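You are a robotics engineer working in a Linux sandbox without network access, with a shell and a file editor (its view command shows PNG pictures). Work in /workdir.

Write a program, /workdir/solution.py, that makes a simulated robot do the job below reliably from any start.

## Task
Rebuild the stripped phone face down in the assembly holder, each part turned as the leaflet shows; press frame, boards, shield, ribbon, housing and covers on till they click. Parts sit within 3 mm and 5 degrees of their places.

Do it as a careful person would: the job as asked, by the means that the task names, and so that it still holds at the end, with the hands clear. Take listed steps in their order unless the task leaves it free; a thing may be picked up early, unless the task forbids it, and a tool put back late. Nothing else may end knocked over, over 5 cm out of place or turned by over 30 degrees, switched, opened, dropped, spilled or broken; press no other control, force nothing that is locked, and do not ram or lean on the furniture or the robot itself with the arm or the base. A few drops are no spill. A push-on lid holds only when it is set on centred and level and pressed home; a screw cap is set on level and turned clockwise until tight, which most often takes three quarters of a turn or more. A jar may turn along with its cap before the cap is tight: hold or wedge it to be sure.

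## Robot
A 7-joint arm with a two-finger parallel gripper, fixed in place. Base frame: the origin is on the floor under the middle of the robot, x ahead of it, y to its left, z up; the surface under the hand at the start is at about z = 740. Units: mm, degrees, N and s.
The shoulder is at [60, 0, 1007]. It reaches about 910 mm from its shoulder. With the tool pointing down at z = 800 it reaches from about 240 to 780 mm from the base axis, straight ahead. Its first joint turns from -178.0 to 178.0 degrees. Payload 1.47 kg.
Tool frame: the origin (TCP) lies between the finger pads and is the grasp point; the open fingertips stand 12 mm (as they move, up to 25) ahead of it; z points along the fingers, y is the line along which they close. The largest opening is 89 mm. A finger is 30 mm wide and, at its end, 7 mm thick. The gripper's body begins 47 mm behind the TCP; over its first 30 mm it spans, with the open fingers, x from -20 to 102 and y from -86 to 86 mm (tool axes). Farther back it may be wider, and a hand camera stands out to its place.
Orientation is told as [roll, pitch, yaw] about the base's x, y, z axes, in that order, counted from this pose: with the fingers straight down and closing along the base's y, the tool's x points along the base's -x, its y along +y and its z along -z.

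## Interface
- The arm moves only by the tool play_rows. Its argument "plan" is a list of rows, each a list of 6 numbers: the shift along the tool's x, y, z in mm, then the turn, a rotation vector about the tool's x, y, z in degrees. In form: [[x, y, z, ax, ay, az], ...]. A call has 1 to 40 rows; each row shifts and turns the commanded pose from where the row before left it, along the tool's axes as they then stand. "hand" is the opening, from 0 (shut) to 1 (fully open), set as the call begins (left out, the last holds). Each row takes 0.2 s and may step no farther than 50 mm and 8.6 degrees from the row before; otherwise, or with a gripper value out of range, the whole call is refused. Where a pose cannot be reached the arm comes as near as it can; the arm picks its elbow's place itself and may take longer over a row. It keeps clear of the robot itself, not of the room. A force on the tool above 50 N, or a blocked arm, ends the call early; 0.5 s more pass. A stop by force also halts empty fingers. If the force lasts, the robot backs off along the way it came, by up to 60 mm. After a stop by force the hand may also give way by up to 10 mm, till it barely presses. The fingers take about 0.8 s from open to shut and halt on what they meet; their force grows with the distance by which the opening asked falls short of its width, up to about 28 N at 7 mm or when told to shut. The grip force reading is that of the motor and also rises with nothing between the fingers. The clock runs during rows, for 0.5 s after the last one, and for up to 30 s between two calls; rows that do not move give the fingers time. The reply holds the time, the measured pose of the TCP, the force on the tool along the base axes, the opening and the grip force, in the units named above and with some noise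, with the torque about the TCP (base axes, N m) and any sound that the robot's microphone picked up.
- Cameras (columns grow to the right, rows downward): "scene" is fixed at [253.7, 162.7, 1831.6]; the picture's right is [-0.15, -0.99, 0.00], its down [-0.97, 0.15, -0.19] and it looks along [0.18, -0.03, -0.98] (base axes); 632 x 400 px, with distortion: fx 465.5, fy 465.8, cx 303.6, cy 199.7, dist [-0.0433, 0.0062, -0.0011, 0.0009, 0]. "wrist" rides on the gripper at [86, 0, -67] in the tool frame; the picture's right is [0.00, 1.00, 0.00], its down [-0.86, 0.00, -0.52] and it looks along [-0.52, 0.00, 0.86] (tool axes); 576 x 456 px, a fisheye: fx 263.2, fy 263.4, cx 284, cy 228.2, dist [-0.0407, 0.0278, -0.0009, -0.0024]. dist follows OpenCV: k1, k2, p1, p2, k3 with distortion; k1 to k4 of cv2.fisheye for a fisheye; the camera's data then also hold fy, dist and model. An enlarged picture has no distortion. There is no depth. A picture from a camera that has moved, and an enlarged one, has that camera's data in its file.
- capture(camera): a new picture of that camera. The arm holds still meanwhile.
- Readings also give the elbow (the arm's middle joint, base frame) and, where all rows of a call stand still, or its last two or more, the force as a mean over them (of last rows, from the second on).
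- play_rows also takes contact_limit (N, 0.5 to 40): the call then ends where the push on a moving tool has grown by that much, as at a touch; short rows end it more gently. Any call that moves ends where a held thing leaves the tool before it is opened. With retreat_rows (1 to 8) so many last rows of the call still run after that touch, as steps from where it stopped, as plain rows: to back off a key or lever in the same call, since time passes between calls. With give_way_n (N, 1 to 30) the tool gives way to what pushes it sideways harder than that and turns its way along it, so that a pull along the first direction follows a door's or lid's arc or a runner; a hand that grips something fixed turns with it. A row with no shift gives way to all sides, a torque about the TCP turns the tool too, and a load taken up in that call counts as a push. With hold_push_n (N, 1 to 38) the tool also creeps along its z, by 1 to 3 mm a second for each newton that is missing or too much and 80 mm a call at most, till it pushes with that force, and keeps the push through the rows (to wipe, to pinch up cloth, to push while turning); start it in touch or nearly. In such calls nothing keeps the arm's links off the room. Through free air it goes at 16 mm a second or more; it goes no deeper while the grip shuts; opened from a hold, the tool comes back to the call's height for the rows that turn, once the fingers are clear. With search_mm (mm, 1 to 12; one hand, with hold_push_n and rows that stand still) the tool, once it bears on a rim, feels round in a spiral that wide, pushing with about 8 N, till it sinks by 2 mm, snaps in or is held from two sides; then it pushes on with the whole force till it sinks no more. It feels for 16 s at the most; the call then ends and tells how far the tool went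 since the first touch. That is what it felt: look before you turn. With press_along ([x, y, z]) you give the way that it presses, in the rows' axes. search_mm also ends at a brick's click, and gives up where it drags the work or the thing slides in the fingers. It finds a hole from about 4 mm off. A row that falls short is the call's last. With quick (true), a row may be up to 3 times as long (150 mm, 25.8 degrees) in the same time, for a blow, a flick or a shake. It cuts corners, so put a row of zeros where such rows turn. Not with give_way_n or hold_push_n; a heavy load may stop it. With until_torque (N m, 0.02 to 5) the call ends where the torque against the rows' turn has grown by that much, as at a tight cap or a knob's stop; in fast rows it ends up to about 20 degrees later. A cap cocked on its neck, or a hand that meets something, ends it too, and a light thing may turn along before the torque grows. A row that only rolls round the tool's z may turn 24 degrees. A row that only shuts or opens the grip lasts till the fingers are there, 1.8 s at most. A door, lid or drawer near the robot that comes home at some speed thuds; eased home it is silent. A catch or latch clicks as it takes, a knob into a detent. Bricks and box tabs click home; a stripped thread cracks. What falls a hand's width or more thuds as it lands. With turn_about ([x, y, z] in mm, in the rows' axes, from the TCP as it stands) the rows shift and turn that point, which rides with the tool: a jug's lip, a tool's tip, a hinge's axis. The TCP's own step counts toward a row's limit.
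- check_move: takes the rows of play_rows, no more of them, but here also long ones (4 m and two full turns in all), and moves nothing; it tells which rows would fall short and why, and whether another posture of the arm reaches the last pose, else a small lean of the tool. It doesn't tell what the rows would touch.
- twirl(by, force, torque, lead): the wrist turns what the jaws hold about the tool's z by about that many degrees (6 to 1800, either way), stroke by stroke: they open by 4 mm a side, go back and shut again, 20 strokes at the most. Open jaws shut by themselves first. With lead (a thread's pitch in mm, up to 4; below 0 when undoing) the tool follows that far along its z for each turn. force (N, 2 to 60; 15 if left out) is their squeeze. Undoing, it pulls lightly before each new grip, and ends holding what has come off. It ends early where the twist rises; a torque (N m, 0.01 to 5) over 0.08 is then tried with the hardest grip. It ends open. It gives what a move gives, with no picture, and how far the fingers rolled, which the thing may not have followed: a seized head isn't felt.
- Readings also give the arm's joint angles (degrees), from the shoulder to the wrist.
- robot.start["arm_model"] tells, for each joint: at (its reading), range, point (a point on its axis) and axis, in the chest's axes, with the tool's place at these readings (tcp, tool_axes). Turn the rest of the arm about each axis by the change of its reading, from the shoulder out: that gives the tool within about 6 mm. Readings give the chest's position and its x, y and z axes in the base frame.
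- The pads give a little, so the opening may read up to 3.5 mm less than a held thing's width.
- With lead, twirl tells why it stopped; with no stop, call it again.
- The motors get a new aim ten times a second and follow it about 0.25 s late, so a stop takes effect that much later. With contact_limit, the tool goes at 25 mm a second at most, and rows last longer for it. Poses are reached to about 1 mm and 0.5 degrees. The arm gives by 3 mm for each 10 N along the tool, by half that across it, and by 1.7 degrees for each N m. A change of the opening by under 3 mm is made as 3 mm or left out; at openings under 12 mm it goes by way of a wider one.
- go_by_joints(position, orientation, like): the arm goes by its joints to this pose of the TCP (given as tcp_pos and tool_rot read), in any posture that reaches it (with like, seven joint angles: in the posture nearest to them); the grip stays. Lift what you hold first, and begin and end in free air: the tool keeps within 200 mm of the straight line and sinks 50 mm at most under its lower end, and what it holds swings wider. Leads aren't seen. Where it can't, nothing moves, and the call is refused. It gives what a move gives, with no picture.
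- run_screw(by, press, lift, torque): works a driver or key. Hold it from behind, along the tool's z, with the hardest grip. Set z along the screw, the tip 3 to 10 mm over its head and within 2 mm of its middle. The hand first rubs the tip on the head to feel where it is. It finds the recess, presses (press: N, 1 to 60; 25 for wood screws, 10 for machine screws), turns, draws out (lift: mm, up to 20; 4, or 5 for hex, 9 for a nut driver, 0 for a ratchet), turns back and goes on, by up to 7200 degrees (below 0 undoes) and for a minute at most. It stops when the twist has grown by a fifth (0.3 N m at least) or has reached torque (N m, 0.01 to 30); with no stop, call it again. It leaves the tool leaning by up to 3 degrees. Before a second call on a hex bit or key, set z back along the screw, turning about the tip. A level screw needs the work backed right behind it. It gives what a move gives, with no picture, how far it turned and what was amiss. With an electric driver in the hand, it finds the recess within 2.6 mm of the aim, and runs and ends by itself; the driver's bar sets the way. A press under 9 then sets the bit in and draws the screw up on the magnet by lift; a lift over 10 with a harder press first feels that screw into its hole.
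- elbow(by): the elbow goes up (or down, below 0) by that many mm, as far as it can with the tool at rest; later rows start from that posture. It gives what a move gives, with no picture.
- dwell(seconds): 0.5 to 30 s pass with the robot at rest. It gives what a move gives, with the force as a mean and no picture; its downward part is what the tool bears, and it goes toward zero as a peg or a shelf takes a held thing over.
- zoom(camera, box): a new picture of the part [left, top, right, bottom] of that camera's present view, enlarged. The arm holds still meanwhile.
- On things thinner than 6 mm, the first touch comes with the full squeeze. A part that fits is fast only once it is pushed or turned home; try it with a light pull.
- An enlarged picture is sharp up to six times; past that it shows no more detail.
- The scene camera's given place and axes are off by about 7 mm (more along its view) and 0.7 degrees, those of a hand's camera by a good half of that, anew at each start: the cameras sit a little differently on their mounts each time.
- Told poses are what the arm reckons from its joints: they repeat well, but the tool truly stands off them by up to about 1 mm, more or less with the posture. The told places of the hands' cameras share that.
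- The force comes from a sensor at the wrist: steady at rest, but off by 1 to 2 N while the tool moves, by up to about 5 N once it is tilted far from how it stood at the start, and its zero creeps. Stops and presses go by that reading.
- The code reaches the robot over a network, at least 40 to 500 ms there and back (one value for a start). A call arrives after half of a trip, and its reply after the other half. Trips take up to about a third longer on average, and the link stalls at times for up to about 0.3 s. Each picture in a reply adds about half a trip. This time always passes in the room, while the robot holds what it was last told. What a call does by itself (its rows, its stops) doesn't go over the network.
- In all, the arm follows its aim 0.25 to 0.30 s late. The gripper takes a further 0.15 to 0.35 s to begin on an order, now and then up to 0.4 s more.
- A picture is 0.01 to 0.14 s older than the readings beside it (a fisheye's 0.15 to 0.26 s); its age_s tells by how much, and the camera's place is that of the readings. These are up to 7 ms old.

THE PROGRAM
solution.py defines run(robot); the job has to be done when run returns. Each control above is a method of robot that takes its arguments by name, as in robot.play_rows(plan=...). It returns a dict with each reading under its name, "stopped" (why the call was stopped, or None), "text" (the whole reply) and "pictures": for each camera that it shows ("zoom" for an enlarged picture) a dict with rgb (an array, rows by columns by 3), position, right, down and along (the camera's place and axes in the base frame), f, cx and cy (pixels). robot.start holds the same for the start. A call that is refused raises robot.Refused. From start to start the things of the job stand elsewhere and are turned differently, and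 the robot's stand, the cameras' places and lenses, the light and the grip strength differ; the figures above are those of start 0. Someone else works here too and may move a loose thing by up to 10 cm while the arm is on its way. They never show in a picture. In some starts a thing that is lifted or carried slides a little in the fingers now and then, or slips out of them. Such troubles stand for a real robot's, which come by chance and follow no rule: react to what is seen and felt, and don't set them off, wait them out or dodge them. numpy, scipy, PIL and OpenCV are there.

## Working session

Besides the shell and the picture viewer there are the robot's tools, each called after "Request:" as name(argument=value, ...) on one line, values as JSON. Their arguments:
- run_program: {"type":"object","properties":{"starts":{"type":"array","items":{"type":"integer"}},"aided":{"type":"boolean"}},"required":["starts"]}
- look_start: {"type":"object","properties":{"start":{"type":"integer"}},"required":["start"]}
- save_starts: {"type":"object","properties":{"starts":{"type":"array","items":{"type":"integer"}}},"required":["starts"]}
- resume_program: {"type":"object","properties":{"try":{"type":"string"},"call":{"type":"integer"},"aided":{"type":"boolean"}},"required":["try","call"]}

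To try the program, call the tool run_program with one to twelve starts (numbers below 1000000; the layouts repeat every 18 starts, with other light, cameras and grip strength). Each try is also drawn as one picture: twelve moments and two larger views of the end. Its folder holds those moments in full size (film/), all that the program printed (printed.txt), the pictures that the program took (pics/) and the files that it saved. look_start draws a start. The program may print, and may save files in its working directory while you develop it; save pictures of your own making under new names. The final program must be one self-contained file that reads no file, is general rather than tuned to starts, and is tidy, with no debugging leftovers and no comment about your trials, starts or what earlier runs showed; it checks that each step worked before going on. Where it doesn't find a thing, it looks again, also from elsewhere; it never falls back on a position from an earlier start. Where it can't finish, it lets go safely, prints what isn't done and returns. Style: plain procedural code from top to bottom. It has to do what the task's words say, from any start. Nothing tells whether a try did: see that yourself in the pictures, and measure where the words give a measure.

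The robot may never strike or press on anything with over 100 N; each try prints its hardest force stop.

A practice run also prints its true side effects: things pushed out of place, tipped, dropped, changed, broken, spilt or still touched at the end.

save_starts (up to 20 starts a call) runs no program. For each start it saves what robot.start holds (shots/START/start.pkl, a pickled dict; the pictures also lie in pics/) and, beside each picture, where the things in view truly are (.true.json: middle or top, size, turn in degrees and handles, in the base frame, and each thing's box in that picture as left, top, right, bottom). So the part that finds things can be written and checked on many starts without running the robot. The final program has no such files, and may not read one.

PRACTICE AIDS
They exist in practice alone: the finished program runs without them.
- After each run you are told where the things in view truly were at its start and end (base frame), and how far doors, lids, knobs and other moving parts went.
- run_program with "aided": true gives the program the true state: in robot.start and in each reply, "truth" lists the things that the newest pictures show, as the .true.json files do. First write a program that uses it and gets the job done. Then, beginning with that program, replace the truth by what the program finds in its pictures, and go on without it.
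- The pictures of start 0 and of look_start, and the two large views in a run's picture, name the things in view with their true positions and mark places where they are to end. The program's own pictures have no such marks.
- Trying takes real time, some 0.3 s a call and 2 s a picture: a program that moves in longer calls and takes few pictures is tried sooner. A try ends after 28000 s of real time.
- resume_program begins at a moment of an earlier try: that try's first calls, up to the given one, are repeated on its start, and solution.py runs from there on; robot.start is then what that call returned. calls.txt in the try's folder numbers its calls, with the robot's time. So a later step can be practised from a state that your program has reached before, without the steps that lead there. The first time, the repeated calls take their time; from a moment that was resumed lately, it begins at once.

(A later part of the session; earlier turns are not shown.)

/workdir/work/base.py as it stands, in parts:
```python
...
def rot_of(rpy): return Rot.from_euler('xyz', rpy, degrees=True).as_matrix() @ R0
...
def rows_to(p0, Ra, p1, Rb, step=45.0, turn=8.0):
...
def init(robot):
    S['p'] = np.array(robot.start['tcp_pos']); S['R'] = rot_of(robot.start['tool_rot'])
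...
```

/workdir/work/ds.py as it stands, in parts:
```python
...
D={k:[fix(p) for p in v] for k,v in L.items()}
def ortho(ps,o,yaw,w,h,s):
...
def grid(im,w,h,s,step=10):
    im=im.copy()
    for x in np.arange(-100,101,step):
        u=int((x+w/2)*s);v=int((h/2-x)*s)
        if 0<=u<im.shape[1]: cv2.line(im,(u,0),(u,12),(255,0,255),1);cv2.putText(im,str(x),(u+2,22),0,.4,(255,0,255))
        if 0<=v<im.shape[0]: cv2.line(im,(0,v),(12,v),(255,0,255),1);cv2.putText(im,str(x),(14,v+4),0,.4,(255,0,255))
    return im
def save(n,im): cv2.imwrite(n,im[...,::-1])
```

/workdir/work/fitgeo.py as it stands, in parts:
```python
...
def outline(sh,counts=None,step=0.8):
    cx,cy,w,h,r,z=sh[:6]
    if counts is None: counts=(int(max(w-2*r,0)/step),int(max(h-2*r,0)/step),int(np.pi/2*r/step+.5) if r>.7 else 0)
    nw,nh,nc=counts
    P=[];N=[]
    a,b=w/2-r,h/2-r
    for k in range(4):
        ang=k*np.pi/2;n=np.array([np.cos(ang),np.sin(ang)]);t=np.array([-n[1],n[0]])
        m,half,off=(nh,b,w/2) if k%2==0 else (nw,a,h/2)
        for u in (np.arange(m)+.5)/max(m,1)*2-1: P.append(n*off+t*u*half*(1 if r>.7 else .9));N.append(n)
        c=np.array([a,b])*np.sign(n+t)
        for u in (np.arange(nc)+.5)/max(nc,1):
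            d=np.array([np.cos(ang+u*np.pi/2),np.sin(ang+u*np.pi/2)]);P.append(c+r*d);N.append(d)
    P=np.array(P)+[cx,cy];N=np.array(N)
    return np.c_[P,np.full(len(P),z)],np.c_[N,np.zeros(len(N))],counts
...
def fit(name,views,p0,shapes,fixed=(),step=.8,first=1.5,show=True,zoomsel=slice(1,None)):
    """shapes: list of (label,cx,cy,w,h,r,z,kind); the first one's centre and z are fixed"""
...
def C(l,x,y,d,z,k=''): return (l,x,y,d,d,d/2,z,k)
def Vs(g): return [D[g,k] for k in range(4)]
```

```bash
cd /workdir/work && cat > g2.py <<'E'
from fitgeo import *
def box(n,g,p0,w,h,r,t,extra,step=.4,first=1.0,sel=slice(1,None)):
    return fit(n,Vs(g),p0,extra[:1]+[('out',0,0,w,h,r,0),('outf',0,0,w,h,r,-t,'foot')]+extra[1:],step=step,first=first,zoomsel=sel)
box('lcam','smallA',[623,206.3,758.6,-105],14,14,.5,6,[C('ro',0,0,11.2,.2),C('ri',0,0,8.5,.2),C('blue',0,0,3.8,.2)],sel=slice(1,2))
box('gold','smallA',[611,163,758.6,-105],11,11,.5,6,[C('ro',0,0,7.6,.2),C('ri',0,0,5.3,.2),C('blue',0,0,2.6,.2)],sel=slice(1,2))
box('ear','smallA',[571,174.3,757.6,-105],16,8,.5,4.6,[('grille',0,0,11,3,1.49,.1)],sel=slice(2,3))
box('motor','smallA',[542,227.8,757.6,-105],9,9,4.5,4.6,[C('green',0,0,6,.1)],sel=slice(2,3))
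box('loud','smallB',[501.3,239,757.8,-105],17,11,.5,5,[('ro',0,0,13,7.6,2.2,.1),('ri',0,0,9,4,1.6,.1)],sel=slice(1,2))
box('jack','smallB',[530,185.6,757.8,-105],7,14,.5,5,[('a',2.4,0,1.6,1.6,.1,.05),('b',-2.4,0,1.6,1.6,.1,.05),('c',2.4,4,1.6,1.6,.1,.05),('d',-2.4,-4,1.6,1.6,.1,.05)],sel=slice(1,2))
box('shield','smallB',[489.6,196.8,755.6,-105],19,16,.8,2.6,[C('a',6,4.5,1,0),C('b',-6,-4.5,1,0),C('b',0,-4.5,1,0),C('b',-6,4.5,1,0)],step=.3,sel=slice(1,2))
box('lens','smallB',[451,230.2,755.8,-105],19,37,4,3,[C('ro',0,9,11.3,.1),C('ri',0,9,8.6,.1),C('bl',0,9,3.8,.1),C('ro',0,-9,11.3,.1),C('ri',0,-9,8.6,.1),C('bl',0,-9,3.8,.1)],sel=slice(2,3),step=.6)
E
cat > g3.py <<'E'
from fitgeo import *
fit('big',Vs('circ'),[486.8,-34,754.2,-71],[('out',0,0,42,27,1,0),('outf',0,0,42,27,1,-1.2,'foot'),C('r1',-17,9.5,4.7,0),C('h1',-17,9.5,2.9,0),C('r2',17,9.5,4.7,0),C('h2',17,9.5,2.9,0),('chip',-4,-2,14,11,.2,.9),('chip2',11.5,2,7,6,.2,.8),('con',13,-9.5,9,4,.2,.6),('conI',13,-9.5,7.5,1.4,.1,.6)],step=.6,first=.8,zoomsel=slice(1,2))
fit('small',Vs('circ'),[440,-50,754.2,-71],[('out',0,0,30,21,1,0),('outf',0,0,30,21,1,-1.2,'foot'),C('r1',-11,6.5,4.7,0),C('h1',-11,6.5,2.9,0),C('r2',11,-6.5,4.7,0),C('h2',11,-6.5,2.9,0),('con',7,7.3,9,4,.2,.6),('conI',7,7.3,7.5,1.4,.1,.6),('port',-4.3,-6.6,7.5,6.3,.3,3)],step=.6,first=.8,zoomsel=slice(2,3))
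s=8
save('work/t.png',np.hstack([grid(ortho(D['circ',k],[481,-83,754],-71,24,96,s),24,96,s) for k in range(4)]+[grid(ortho(D['batt',0],[360,-97,757.6],-71,70,96,s),70,96,s)]))
fit('housing',Vs('housing'),[515.6,-208.8,753.8,-89.1],[('out',0,0,66,142,8,0),('outf',0,0,66,142,8,-1.2,'foot'),('win',-22,50,15,33,2,0),('bay',0,-9.5,60,70,2,0),('aO',12,48,26.7,22.7,3,0),('aI',12,48,25.3,21.3,2.4,0),('bO',12,48,21.7,17.7,2,0),('bI',12,48,20.3,16.3,1.4,0),('lab',0,-58,40,9,2,0)],step=1.3,first=.8)
fit('plate',Vs('plate'),[517.2,-309,753.8,-89.1],[('out',0,0,66,142,8,0),('outf',0,0,66,142,8,-1,'foot'),('win',-22,50,15,33,2,0)],step=1.2,first=1)
E
(python3 g2.py > g2.txt &  python3 g3.py > g3.txt; wait); cat g2.txt g3.txt
```

```text
== lcam [ 622.87  205.56  758.86 -105.35    0.05    0.07] spread [0.14 0.12 0.31 0.02 0.03 0.04]
  ro         [ 0.   -0.   11.21 11.21  5.6   0.2 ] n 352 mad 0.015
  out        [ 0.02  0.01 14.01 13.95  0.4  -0.08] n 512 mad 0.012
  outf       [ 0.02  0.01 14.01 13.95  0.4  -5.96] n 93 mad 0.023
  ri         [0.   0.01 8.56 8.56 4.28 0.19] n 272 mad 0.018
  blue       [0.   0.01 3.75 3.75 1.88 0.15] n 112 mad 0.018
== gold [ 611.24  163.19  758.37 -105.37    0.07    0.04] spread [0.04 0.26 0.52 0.02 0.12 0.01]
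  ro         [ 0.   -0.    7.7   7.7   3.85  0.2 ] n 240 mad 0.025
  out        [-0.02 -0.01 11.08 11.1   0.26 -0.04] n 377 mad 0.014
  outf       [-0.02 -0.01 11.08 11.1   0.26 -5.77] n 150 mad 0.024
  ri         [-0.   -0.01  5.78  5.78  2.89  0.34] n 160 mad 0.013
  blue       [-0.02 -0.02  2.59  2.59  1.3   0.29] n 78 mad 0.021
== ear [ 570.71  174.33  757.68 -105.34    0.02   -0.02] spread [0.08 0.13 0.25 0.04 0.01 0.09]
  grille     [ 0.   -0.   10.97  3.04  1.45  0.1 ] n 256 mad 0.010
  out        [ 0.    0.01 16.06  8.04  0.38  0.05] n 409 mad 0.011
  outf       [ 0.    0.01 16.06  8.04  0.38 -4.92] n 108 mad 0.018
== motor [ 541.64  228.06  757.35 -128.07   -0.      0.03] spread [0.35 0.46 1.22 0.   0.04 0.09]
  green      [ 0.  -0.   6.   6.   3.   0.1] n 192 mad 0.019
  out        [0.   0.01 8.75 8.75 4.38 0.03] n 287 mad 0.034
  outf       [ 0.    0.01  8.75  8.75  4.38 -4.26] n 90 mad 0.036
== loud [ 501.27  239.03  758.2  -105.35    0.      0.03] spread [0.1  0.12 0.28 0.03 0.05 0.04]
  ro         [ 0.   -0.   13.1   7.58  2.16  0.1 ] n 368 mad 0.013
  out        [-0.02  0.01 17.02 11.06  0.21  0.04] n 501 mad 0.012
  outf       [-0.02  0.01 17.02 11.06  0.21 -5.11] n 119 mad 0.016
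  ri         [-0.   -0.    9.    4.    1.66  0.09] n 216 mad 0.012
== jack [ 530.08  185.72  758.35 -105.38    0.02   -0.  ] spread [0.13 0.13 0.23 0.03 0.03 0.02]
  a          [ 2.4  -0.    1.66  1.63  0.1   0.05] n 48 mad 0.009
  out        [-0.03  0.01  7.12 14.09  0.68 -0.  ] n 375 mad 0.025
  outf       [-0.03  0.01  7.12 14.09  0.68 -5.36] n 141 mad 0.017
  b          [-2.45 -0.01  1.69  1.63  0.1   0.08] n 48 mad 0.008
  c          [2.39 3.99 1.66 1.64 0.1  0.05] n 48 mad 0.013
  d          [-2.44 -4.    1.67  1.63  0.11  0.07] n 48 mad 0.010
== big [487.25 -34.15 754.35 -71.12   0.11   0.02] spread [0.07 0.11 0.12 0.02 0.08 0.08]
  out        [-0.   -0.   42.11 27.07  1.14 -0.  ] n 904 mad 0.009
  outf       [-0.   -0.   42.11 27.07  1.14 -0.01] n 226 mad 0.006
  r1         [-17.     9.51   4.59   4.59   2.29   0.02] n 96 mad 0.016
  h1         [-17.     9.51   2.94   2.94   1.47   0.02] n 64 mad 0.011
  r2         [17.02  9.51  4.57  4.57  2.28  0.03] n 96 mad 0.008
  h2         [17.01  9.5   2.94  2.94  1.47  0.02] n 64 mad 0.006
  chip       [-4.05 -2.03 13.93 11.04  0.18  1.05] n 312 mad 0.033
  chip2      [11.54  1.97  7.13  6.07  0.39  0.72] n 160 mad 0.029
  con        [12.98 -9.52  9.04  4.05  0.19  0.56] n 160 mad 0.011
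  conI       [13.02 -9.5   7.45  1.46  0.06  0.65] n 104 mad 0.007
== small [439.95 -50.33 754.26 -71.11   0.09   0.05] spread [0.11 0.13 0.21 0.02 0.06 0.05]
  out        [ 0.   -0.   30.12 21.09  1.11  0.  ] n 650 mad 0.009
  outf       [ 0.   -0.   30.12 21.09  1.11 -1.33] n 69 mad 0.012
  r1         [-11.03   6.51   4.56   4.56   2.28   0.03] n 96 mad 0.009
  h1         [-11.02   6.5    2.96   2.96   1.48   0.02] n 64 mad 0.007
  r2         [11.01 -6.51  4.56  4.56  2.28  0.02] n 96 mad 0.012
  h2         [11.01 -6.51  2.96  2.96  1.48  0.02] n 64 mad 0.006
  con        [6.98 7.49 9.02 4.02 0.28 0.54] n 160 mad 0.011
  conI       [7.   7.5  7.48 1.47 0.05 0.64] n 112 mad 0.007
  port       [-4.42 -7.01  7.91  6.28  0.21  2.88] n 144 mad 0.058
== housing [ 515.45 -208.86  753.93  -89.11    0.11    0.11] spread [0.12 0.19 0.08 0.02 0.12 0.04]
  out        [ -0.    -0.    66.17 142.33   8.2   -0.  ] n 1384 mad 0.021
  outf       [ -0.    -0.    66.17 142.33   8.2    0.01] n 255 mad 0.016
  win        [-22.04  50.1   14.98  32.99   2.51  -0.  ] n 264 mad 0.015
  bay        [-0.08 -9.52 59.92 70.08  2.46 -0.03] n 929 mad 0.036
  aO         [12.06 48.06 26.8  22.76  3.59  0.06] n 282 mad 0.013
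  aI         [12.06 48.06 25.34 21.31  2.75  0.05] n 264 mad 0.009
  bO         [12.06 48.06 21.8  17.76  2.43  0.06] n 216 mad 0.013
  bI         [12.06 48.06 20.32 16.31  1.71  0.04] n 216 mad 0.011
  lab        [  0.04 -58.18  40.21   9.11   2.17   0.01] n 272 mad 0.018
== plate [ 517.19 -308.96  754.27  -89.12    0.04    0.1 ] spread [0.18 0.14 0.32 0.02 0.1  0.12]
  out        [ -0.    -0.    66.06 142.22   8.22  -0.  ] n 1551 mad 0.020
  outf       [ -0.    -0.    66.06 142.22   8.22  -0.01] n 291 mad 0.015
  win        [-22.    50.04  14.9   32.92   2.39  -0.01] n 313 mad 0.019Traceback (most recent call last):
  File "/workdir/work/g2.py", line 10, in <module>
    box('shield','smallB',[489.6,196.8,755.6,-105],19,16,.8,2.6,[C('a',6,4.5,1,0),C('b',-6,-4.5,1,0),C('b',0,-4.5,1,0),C('b',-6,4.5,1,0)],step=.3,sel=slice(1,2))
    ~~~^^^^^^^^^^^^^^^^^^^^^^^^^^^^^^^^^^^^^^^^^^^^^^^^^^^^^^^^^^^^^^^^^^^^^^^^^^^^^^^^^^^^^^^^^^^^^^^^^^^^^^^^^^^^^^^^^^^^^^^^^^^^^^^^^^^^^^^^^^^^^^^^^^^^^^^^^^
  File "/workdir/work/g2.py", line 3, in box
    return fit(n,Vs(g),p0,extra[:1]+[('out',0,0,w,h,r,0),('outf',0,0,w,h,r,-t,'foot')]+extra[1:],step=step,first=first,zoomsel=sel)
  File "/workdir/work/fitgeo.py", line 39, in fit
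    cnt=[outline(s,step=step)[2] for s in S]
         ~~~~~~~^^^^^^^^^^^^^
  File "/workdir/work/fitgeo.py", line 17, in outline
    P=np.array(P)+[cx,cy];N=np.array(N)
      ~~~~~~~~~~~^~~~~~~~
ValueError: operands could not be broadcast together with shapes (0,) (2,) 
```

View /workdir/work/t.png

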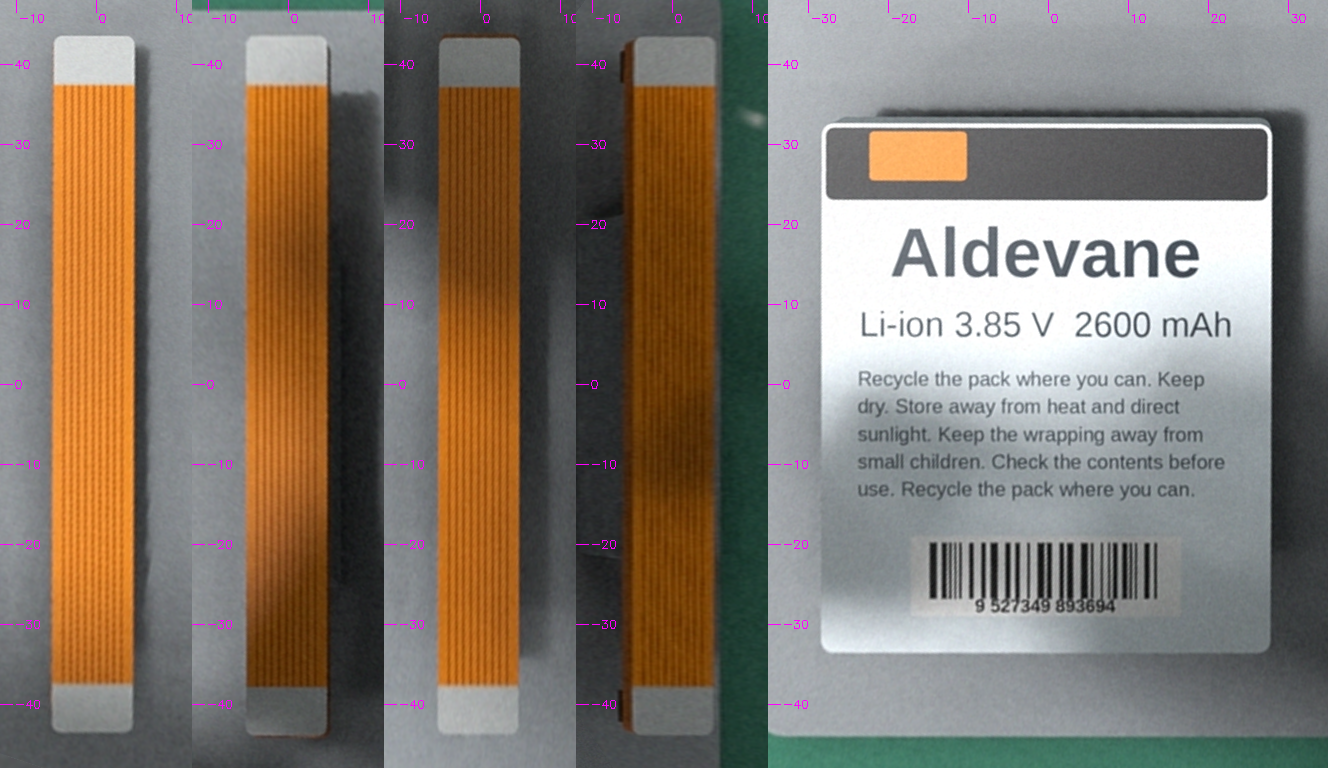

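```bash
cd /workdir/work && sed -i 's/if r>.7 else 0)$/if (r>.7 or w<=2*r+.01) else 0)/' fitgeo.py && cat > g2.py <<'E'
from fitgeo import *
def box(n,g,p0,w,h,r,t,extra,step=.4,first=1.0,sel=slice(1,None)):
    return fit(n,Vs(g),p0,extra[:1]+[('out',0,0,w,h,r,0),('outf',0,0,w,h,r,-t,'foot')]+extra[1:],step=step,first=first,zoomsel=sel)
box('shield','smallB',[489.6,196.8,755.6,-105.35],19,16,.8,2.6,[C('a',6,4.5,1,0),C('b',-6,-4.5,1,0),C('b',0,-4.5,1,0),C('b',-6,4.5,1,0)],step=.3,sel=slice(1,2),first=.6)
box('lens','smallB',[451,230.2,755.8,-105.35],19,37,4,2,[C('ro',0,9,11.3,.1),C('ri',0,9,8.6,.1),C('bl',0,9,3.8,.1),C('ro',0,-9,11.3,.1),C('ri',0,-9,8.6,.1),C('bl',0,-9,3.8,.1)],sel=slice(2,3),step=.6)
fit('batt',Vs('batt'),[359.4,-97.5,757.8,-71.1],[('out',0,0,56,66,1.5,0),('outf',0,0,56,66,1.5,-4.8,'foot'),('band',0,28,55,9,1,0),('tab',-16,29,12,6,.5,0)],first=.6)
fit('ribbon',Vs('circ'),[481,-83,754,-71.1],[('out',0,0,10,87,1,0),('outf',0,0,10,87,1,-1,'foot'),('or',0,0,10,75,.01,0)],first=.8,zoomsel=slice(3,4))
E
cat > g3.py <<'E'
from fitgeo import *
V,S=fit('holder',Vs('holder'),[496.2,77,750,-90.4],[('base',0,0,110,180,6,0),('basef',0,0,110,180,6,-10,'foot'),('pad',0,0,52,130,4,6),('bar',0,83.5,92,9,1,0.1)],first=2.5,step=1.5)
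o=V.mean(0)
s=5
save('work/t.png',np.hstack([grid(ortho(D['holder',k],[o[0],o[1],o[2]+23],o[3],100,170,s),100,170,s) for k in range(4)]))
E
(python3 g2.py > g2.txt &  python3 g3.py > g3.txt; wait); cat g2.txt g3.txt
```

```text
== shield [ 489.57  196.83  755.81 -105.35    0.04    0.12] spread [0.13 0.16 0.4  0.05 0.05 0.05]
  a          [6.   4.5  0.84 0.84 0.42 0.  ] n 48 mad 0.014
  out        [-0.01 -0.01 19.09 16.08  0.95 -0.05] n 759 mad 0.013
  outf       [-0.01 -0.01 19.09 16.08  0.95 -2.84] n 177 mad 0.028
  b          [-5.98 -4.48  0.8   0.8   0.4   0.02] n 48 mad 0.025
  b          [ 0.01 -4.48  0.83  0.83  0.41  0.02] n 48 mad 0.019
  b          [-5.99  4.49  0.83  0.83  0.42 -0.01] n 48 mad 0.024
== lens [ 451.18  230.16  756.55 -105.37    0.11    0.09] spread [0.14 0.09 0.37 0.05 0.13 0.19]
  ro         [ 0.    9.   11.24 11.24  5.62  0.1 ] n 240 mad 0.015
  out        [ 0.02  0.03 18.77 36.76  3.99 -0.07] n 688 mad 0.022
  outf       [ 0.02  0.03 18.77 36.76  3.99 -2.28] n 114 mad 0.026
  ri         [0.   9.   8.56 8.56 4.28 0.11] n 176 mad 0.015
  bl         [-0.    9.    3.76  3.76  1.88  0.07] n 80 mad 0.009
  ro         [ 0.01 -8.96 11.23 11.23  5.62  0.13] n 240 mad 0.015
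  ri         [ 0.01 -8.96  8.57  8.57  4.28  0.14] n 176 mad 0.013
  bl         [ 0.01 -8.96  3.75  3.75  1.88  0.11] n 80 mad 0.014
== batt [359.46 -97.19 757.95 -71.24   0.39  -0.06] spread [0.18 0.17 0.45 0.11 0.23 0.29]
  out        [-0.   -0.   56.09 66.28  1.7  -0.  ] n 1191 mad 0.015
  outf       [-0.   -0.   56.09 66.28  1.7  -4.87] n 229 mad 0.019
  band       [ 0.02 28.09 54.87  8.96  1.15  0.04] n 624 mad 0.020
  tab        [-15.96  29.29  12.16   6.58   0.51   0.1 ] n 152 mad 0.025
== ribbon [480.71 -82.91 754.11 -71.16   0.09  -0.15] spread [0.1  0.14 0.17 0.03 0.17 0.15]
  out        [-0.   -0.   10.12 87.06  1.26 -0.  ] n 959 mad 0.016
  outf       [-0.   -0.   10.12 87.06  1.26 -1.2 ] n 143 mad 0.045
  or         [ 0.   -0.04 10.12 74.8   1.31 -0.  ] n 840 mad 0.016
== holder [496.21  76.09 750.38 -90.06   0.1    0.19] spread [0.31 0.49 0.58 0.02 0.11 0.24]
  base       [  0.    -0.   109.61 182.09   5.86  -0.  ] n 1482 mad 0.034
  basef      [  0.    -0.   109.61 182.09   5.86  -9.64] n 17 mad 0.027
  pad        [ -0.05   0.19  52.02 129.12   4.1    7.76] n 1189 mad 0.021
  bar        [-0.03 84.75 91.95  9.18  1.01  0.13] n 146 mad 0.061
```

View /workdir/work/t.png

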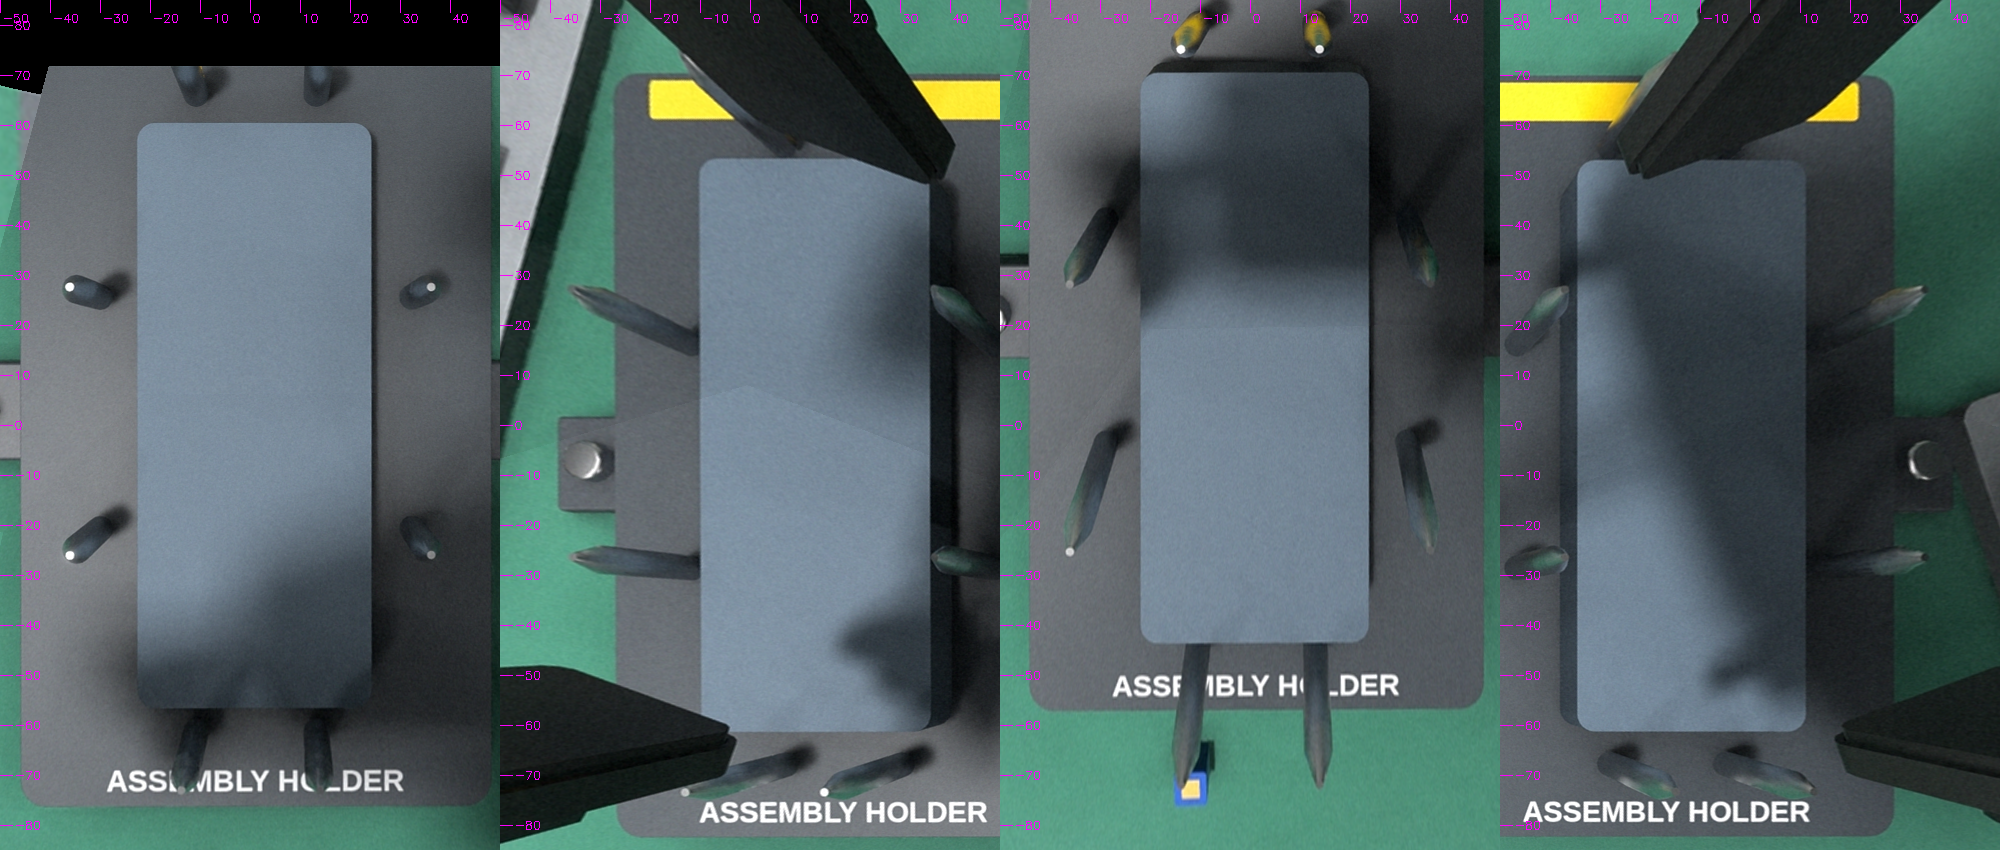

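```bash
cd /workdir/work && cat > g3.py <<'E'
from fitgeo import *
pins=[C('pin',x,y,1.8,22.3) for x,y in [(36.3,27),(-36.3,27),(36.3,-27),(-36.3,-27),(14,74.3),(-14,74.3),(14,-74.3),(-14,-74.3)]]
V,S=fit('holder',Vs('holder'),[496.6,76.1,750.2,-90.06],[('pad',0,0,52,130,4,8),('base',0,0,110,182,6,0),('bar',0,84.5,92,9,1,0.1)]+pins,first=1.5,step=.9)
o=V.mean(0)
s=8
save('work/t.png',np.hstack([grid(ortho(D['holder',k],[o[0]-80,o[1],o[2]],o[3],110,40,s),110,40,s) for k in (0,2)]))
E
python3 g3.py
```

```text
== holder [496.86  76.14 750.04 -90.04   0.04   0.16] spread [0.04 0.2  0.19 0.01 0.09 0.07]
  pad        [  0.    -0.    51.92 129.73   4.14   8.  ] n 2095 mad 0.019
  base       [  0.02  -0.01 109.62 183.43   6.02  -0.02] n 2511 mad 0.030
  bar        [ 0.   85.32 92.06  9.18  1.32  0.08] n 460 mad 0.033
  pin        [36.32 26.93  1.49  1.49  0.74 22.57] n 45 mad 0.044
  pin        [-36.32  26.92   1.55   1.55   0.77  22.58] n 46 mad 0.042
  pin        [ 36.34 -26.98   1.52   1.52   0.76  22.52] n 39 mad 0.056
  pin        [-36.29 -26.94   1.62   1.62   0.81  22.6 ] n 45 mad 0.030
  pin        [14.02 74.05  1.64  1.64  0.82 21.95] n 10 mad 0.009
  pin        [-13.94  74.2    1.63   1.63   0.82  22.5 ] n 16 mad 0.040
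  pin        [ 13.92 -74.27   1.52   1.52   0.76  22.48] n 29 mad 0.042
  pin        [-14.09 -74.31   1.55   1.55   0.77  22.45] n 27 mad 0.025
```

```bash
cd /workdir && cat work/base.py > solution.py; cat >> solution.py <<'E'
def mv(robot,p,rpy,tail=1,step=45.,**kw):
    p=np.array(p,float);R=rot_of(rpy)
    rows=rows_to(S['p'],S['R'],p,R,step)+[[0]*6]*tail
    r=robot.play_rows(plan=rows,**kw);S['p'],S['R']=p,R
    if np.linalg.norm(r['tcp_pos']-p)>3 or r['stopped']:
        S['p']=np.array(r['tcp_pos']);S['R']=rot_of(r['tool_rot'])
    return r
def run(robot):
    init(robot)
    np.set_printoptions(suppress=True)
    r=robot.go_by_joints(position=[450,0,960],orientation=[0,0,180],like=[0,10,0,110,0,50,0])
    S['p']=np.array(r['tcp_pos']);S['R']=rot_of(r['tool_rot'])
    Y=[0,0,90];out=[]
    mv(robot,[497,75,810],Y)
    for op in (89,72,60,45,30,20,12,6,0):
        r=mv(robot,[497,75,787 if op<50 else 784],Y,hand=op/89,tail=6)
        f0=robot.dwell(seconds=.5)['ft_force'][2]
        r=mv(robot,[497,75,762],Y,step=1.5,tail=0,contact_limit=2)
        if op==89: print(r['text'])
        a=(r['tcp_pos'][2],r['ft_force'][2],r['t'])
        r=robot.dwell(seconds=.5);b=(r['tcp_pos'][2],r['ft_force'][2])
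        r=robot.play_rows(plan=[[0,0,1.5,0,0,0],[0]*6,[0]*6,[0]*6]);c=(r['tcp_pos'][2],r['ft_force'][2])
        r=robot.play_rows(plan=[[0,0,1.5,0,0,0],[0]*6,[0]*6,[0]*6]);d=(r['tcp_pos'][2],r['ft_force'][2])
        print(op,r['opening'],r['finger_force'],'f0',f0,a,b,c,d,r['tool_rot'])
        S['p']=np.array(r['tcp_pos'])
        if op in (89,30,12,0):
            r=mv(robot,S['p']+[0,0,4],Y)
            wr=robot.capture(camera='wrist')['pictures']['wrist'];wr['tcp']=r['tcp_pos'];wr['rot']=r['tool_rot'];wr['op']=r['opening']
            out.append([wr,robot.zoom(camera='wrist',box=[284-55-op,230,284+55+op,340])['pictures']['zoom']])
        mv(robot,[497,75,790],Y)
    pickle.dump(out,open('fing.pkl','wb'))
E
```

```text
(no output)
```

Request:
run_program(starts=[0], aided=true)

```text
start 0: the program ran to its end; ended at 123 s after 77 calls; force stops 0; side effects: none; picture: runs/008_start0/film.png
truly, at the start (base frame, mm): copper backed screen middle [428.0, 358.0, 754.0], turned -92.0 degrees; large camera module middle [623.0, 205.0, 756.0], turned -105.0 degrees; gold camera module middle [611.0, 162.0, 756.0], turned -105.0 degrees; blue selfie camera middle [378.0, 92.0, 743.0], turned 2.0 degrees; red ear speaker middle [571.0, 173.0, 755.0], turned -105.0 degrees; round vibration motor middle [542.0, 227.0, 755.0], turned -105.0 degrees; black loudspeaker middle [502.0, 238.0, 756.0], turned -105.0 degrees; yellow headphone jack middle [530.0, 184.0, 756.0], turned -105.0 degrees; white pouch battery middle [360.0, -98.0, 755.0], turned -71.0 degrees; pocketed middle frame middle [431.0, 458.0, 756.0], turned -92.0 degrees; large teal circuit board middle [487.0, -35.0, 754.0], turned -71.0 degrees; small teal port board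 middle [440.0, -51.0, 755.0], turned -71.0 degrees; silver shield can middle [490.0, 195.0, 754.0], turned -105.0 degrees; orange ribbon link middle [481.0, -84.0, 753.0], turned -71.0 degrees; black inner housing middle [516.0, -210.0, 752.0], turned -89.0 degrees; steel blue back plate middle [517.0, -310.0, 754.0], turned -89.0 degrees
truly, at the end (base frame, mm): copper backed screen middle [428.0, 358.0, 754.0], turned -92.0 degrees; large camera module middle [623.0, 205.0, 756.0], turned -105.0 degrees; gold camera module middle [611.0, 162.0, 756.0], turned -105.0 degrees; blue selfie camera middle [378.0, 92.0, 743.0], turned 2.0 degrees; red ear speaker middle [571.0, 173.0, 755.0], turned -105.0 degrees; black loudspeaker middle [502.0, 238.0, 756.0], turned -105.0 degrees; white pouch battery middle [360.0, -98.0, 755.0], turned -71.0 degrees; pocketed middle frame middle [431.0, 458.0, 756.0], turned -92.0 degrees; large teal circuit board middle [487.0, -35.0, 754.0], turned -71.0 degrees; small teal port board middle [440.0, -51.0, 755.0], turned -71.0 degrees; silver shield can middle [490.0, 195.0, 754.0], turned -105.0 degrees; orange ribbon link middle [481.0, -84.0, 753.0], turned -71.0 degrees; black inner housing middle [516.0, -210.0, 752.0], turned -89.0 degrees; steel blue back plate middle [517.0, -310.0, 754.0], turned -89.0 degrees; twin lens cover middle [451.0, 229.0, 755.0], turned -105.0 degrees; small parts rest middle [536.0, 206.0, 746.0], turned -105.0 degrees
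t: 14.2
tcp_pos: [497.1, 75.2, 770.6]
tool_rot: [0.0, 0.0, 90.1]
ft_force: [-0.5, -0.2, 0.8]
wrist_torque: [0.01, -0.05, 0.0]
opening: 88.9
finger_force: 0.1
joint angles: [3.9, 15.6, 5.7, 134.5, -3.0, 30.0, 101.9]
elbow: [189.1, 13.8, 1275.0]
joints allow a turn about the tool's z of: [80.0, -320.0]
chest position: [-0.1, -0.1, 1006.9]
chest axes: [[1.0, 0.0, 0.0], [0.0, 1.0, 0.0], [0.0, 0.0, 1.0]]
stopped in row 12: the force on the tool changed by as much as was asked; the commanded pose now lies on the row's line, as far along as the tool got
89 89.2 0.1 f0 0.1 (770.6, 0.8, 14.2) (770.6, 0.7) (770.5, 2.8) (770.4, 7.5) [0.0, 0.0, 90.0]
72 72.8 2.4 f0 0.3 (776.5, 0.9, 28.4) (776.5, 0.8) (776.4, 2.8) (776.2, 6.5) [0.0, 0.0, 90.0]
60 60.9 1.6 f0 0.4 (779.5, 0.9, 39.8) (779.5, 0.6) (779.4, 3.1) (779.1, 7.1) [0.0, 0.0, 90.0]
45 45.5 1.6 f0 0.2 (781.8, 0.3, 51.3) (781.8, 0.3) (781.7, 2.7) (781.6, 7.1) [0.0, 0.0, 90.0]
30 30.4 0.8 f0 0.3 (783.1, 0.5, 63.2) (783.1, 0.5) (783.1, 2.8) (783.0, 7.2) [0.0, 0.0, 90.0]
20 19.9 0.6 f0 0.4 (783.5, 0.6, 77.0) (783.6, 0.4) (783.5, 2.7) (783.5, 7.4) [0.0, 0.0, 90.0]
12 11.9 0.2 f0 0.7 (783.4, 0.5, 89.0) (783.4, 0.3) (783.3, 2.6) (783.3, 7.0) [0.0, 0.0, 90.0]
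6 5.6 0.1 f0 0.2 (783.0, 1.0, 102.7) (783.0, 0.5) (783.0, 3.0) (783.0, 6.4) [-0.1, 0.0, 90.0]
0 0.0 22.3 f0 0.4 (782.6, 0.8, 114.2) (782.6, 0.5) (782.6, 3.1) (782.6, 7.5) [0.0, 0.0, 90.0]
```

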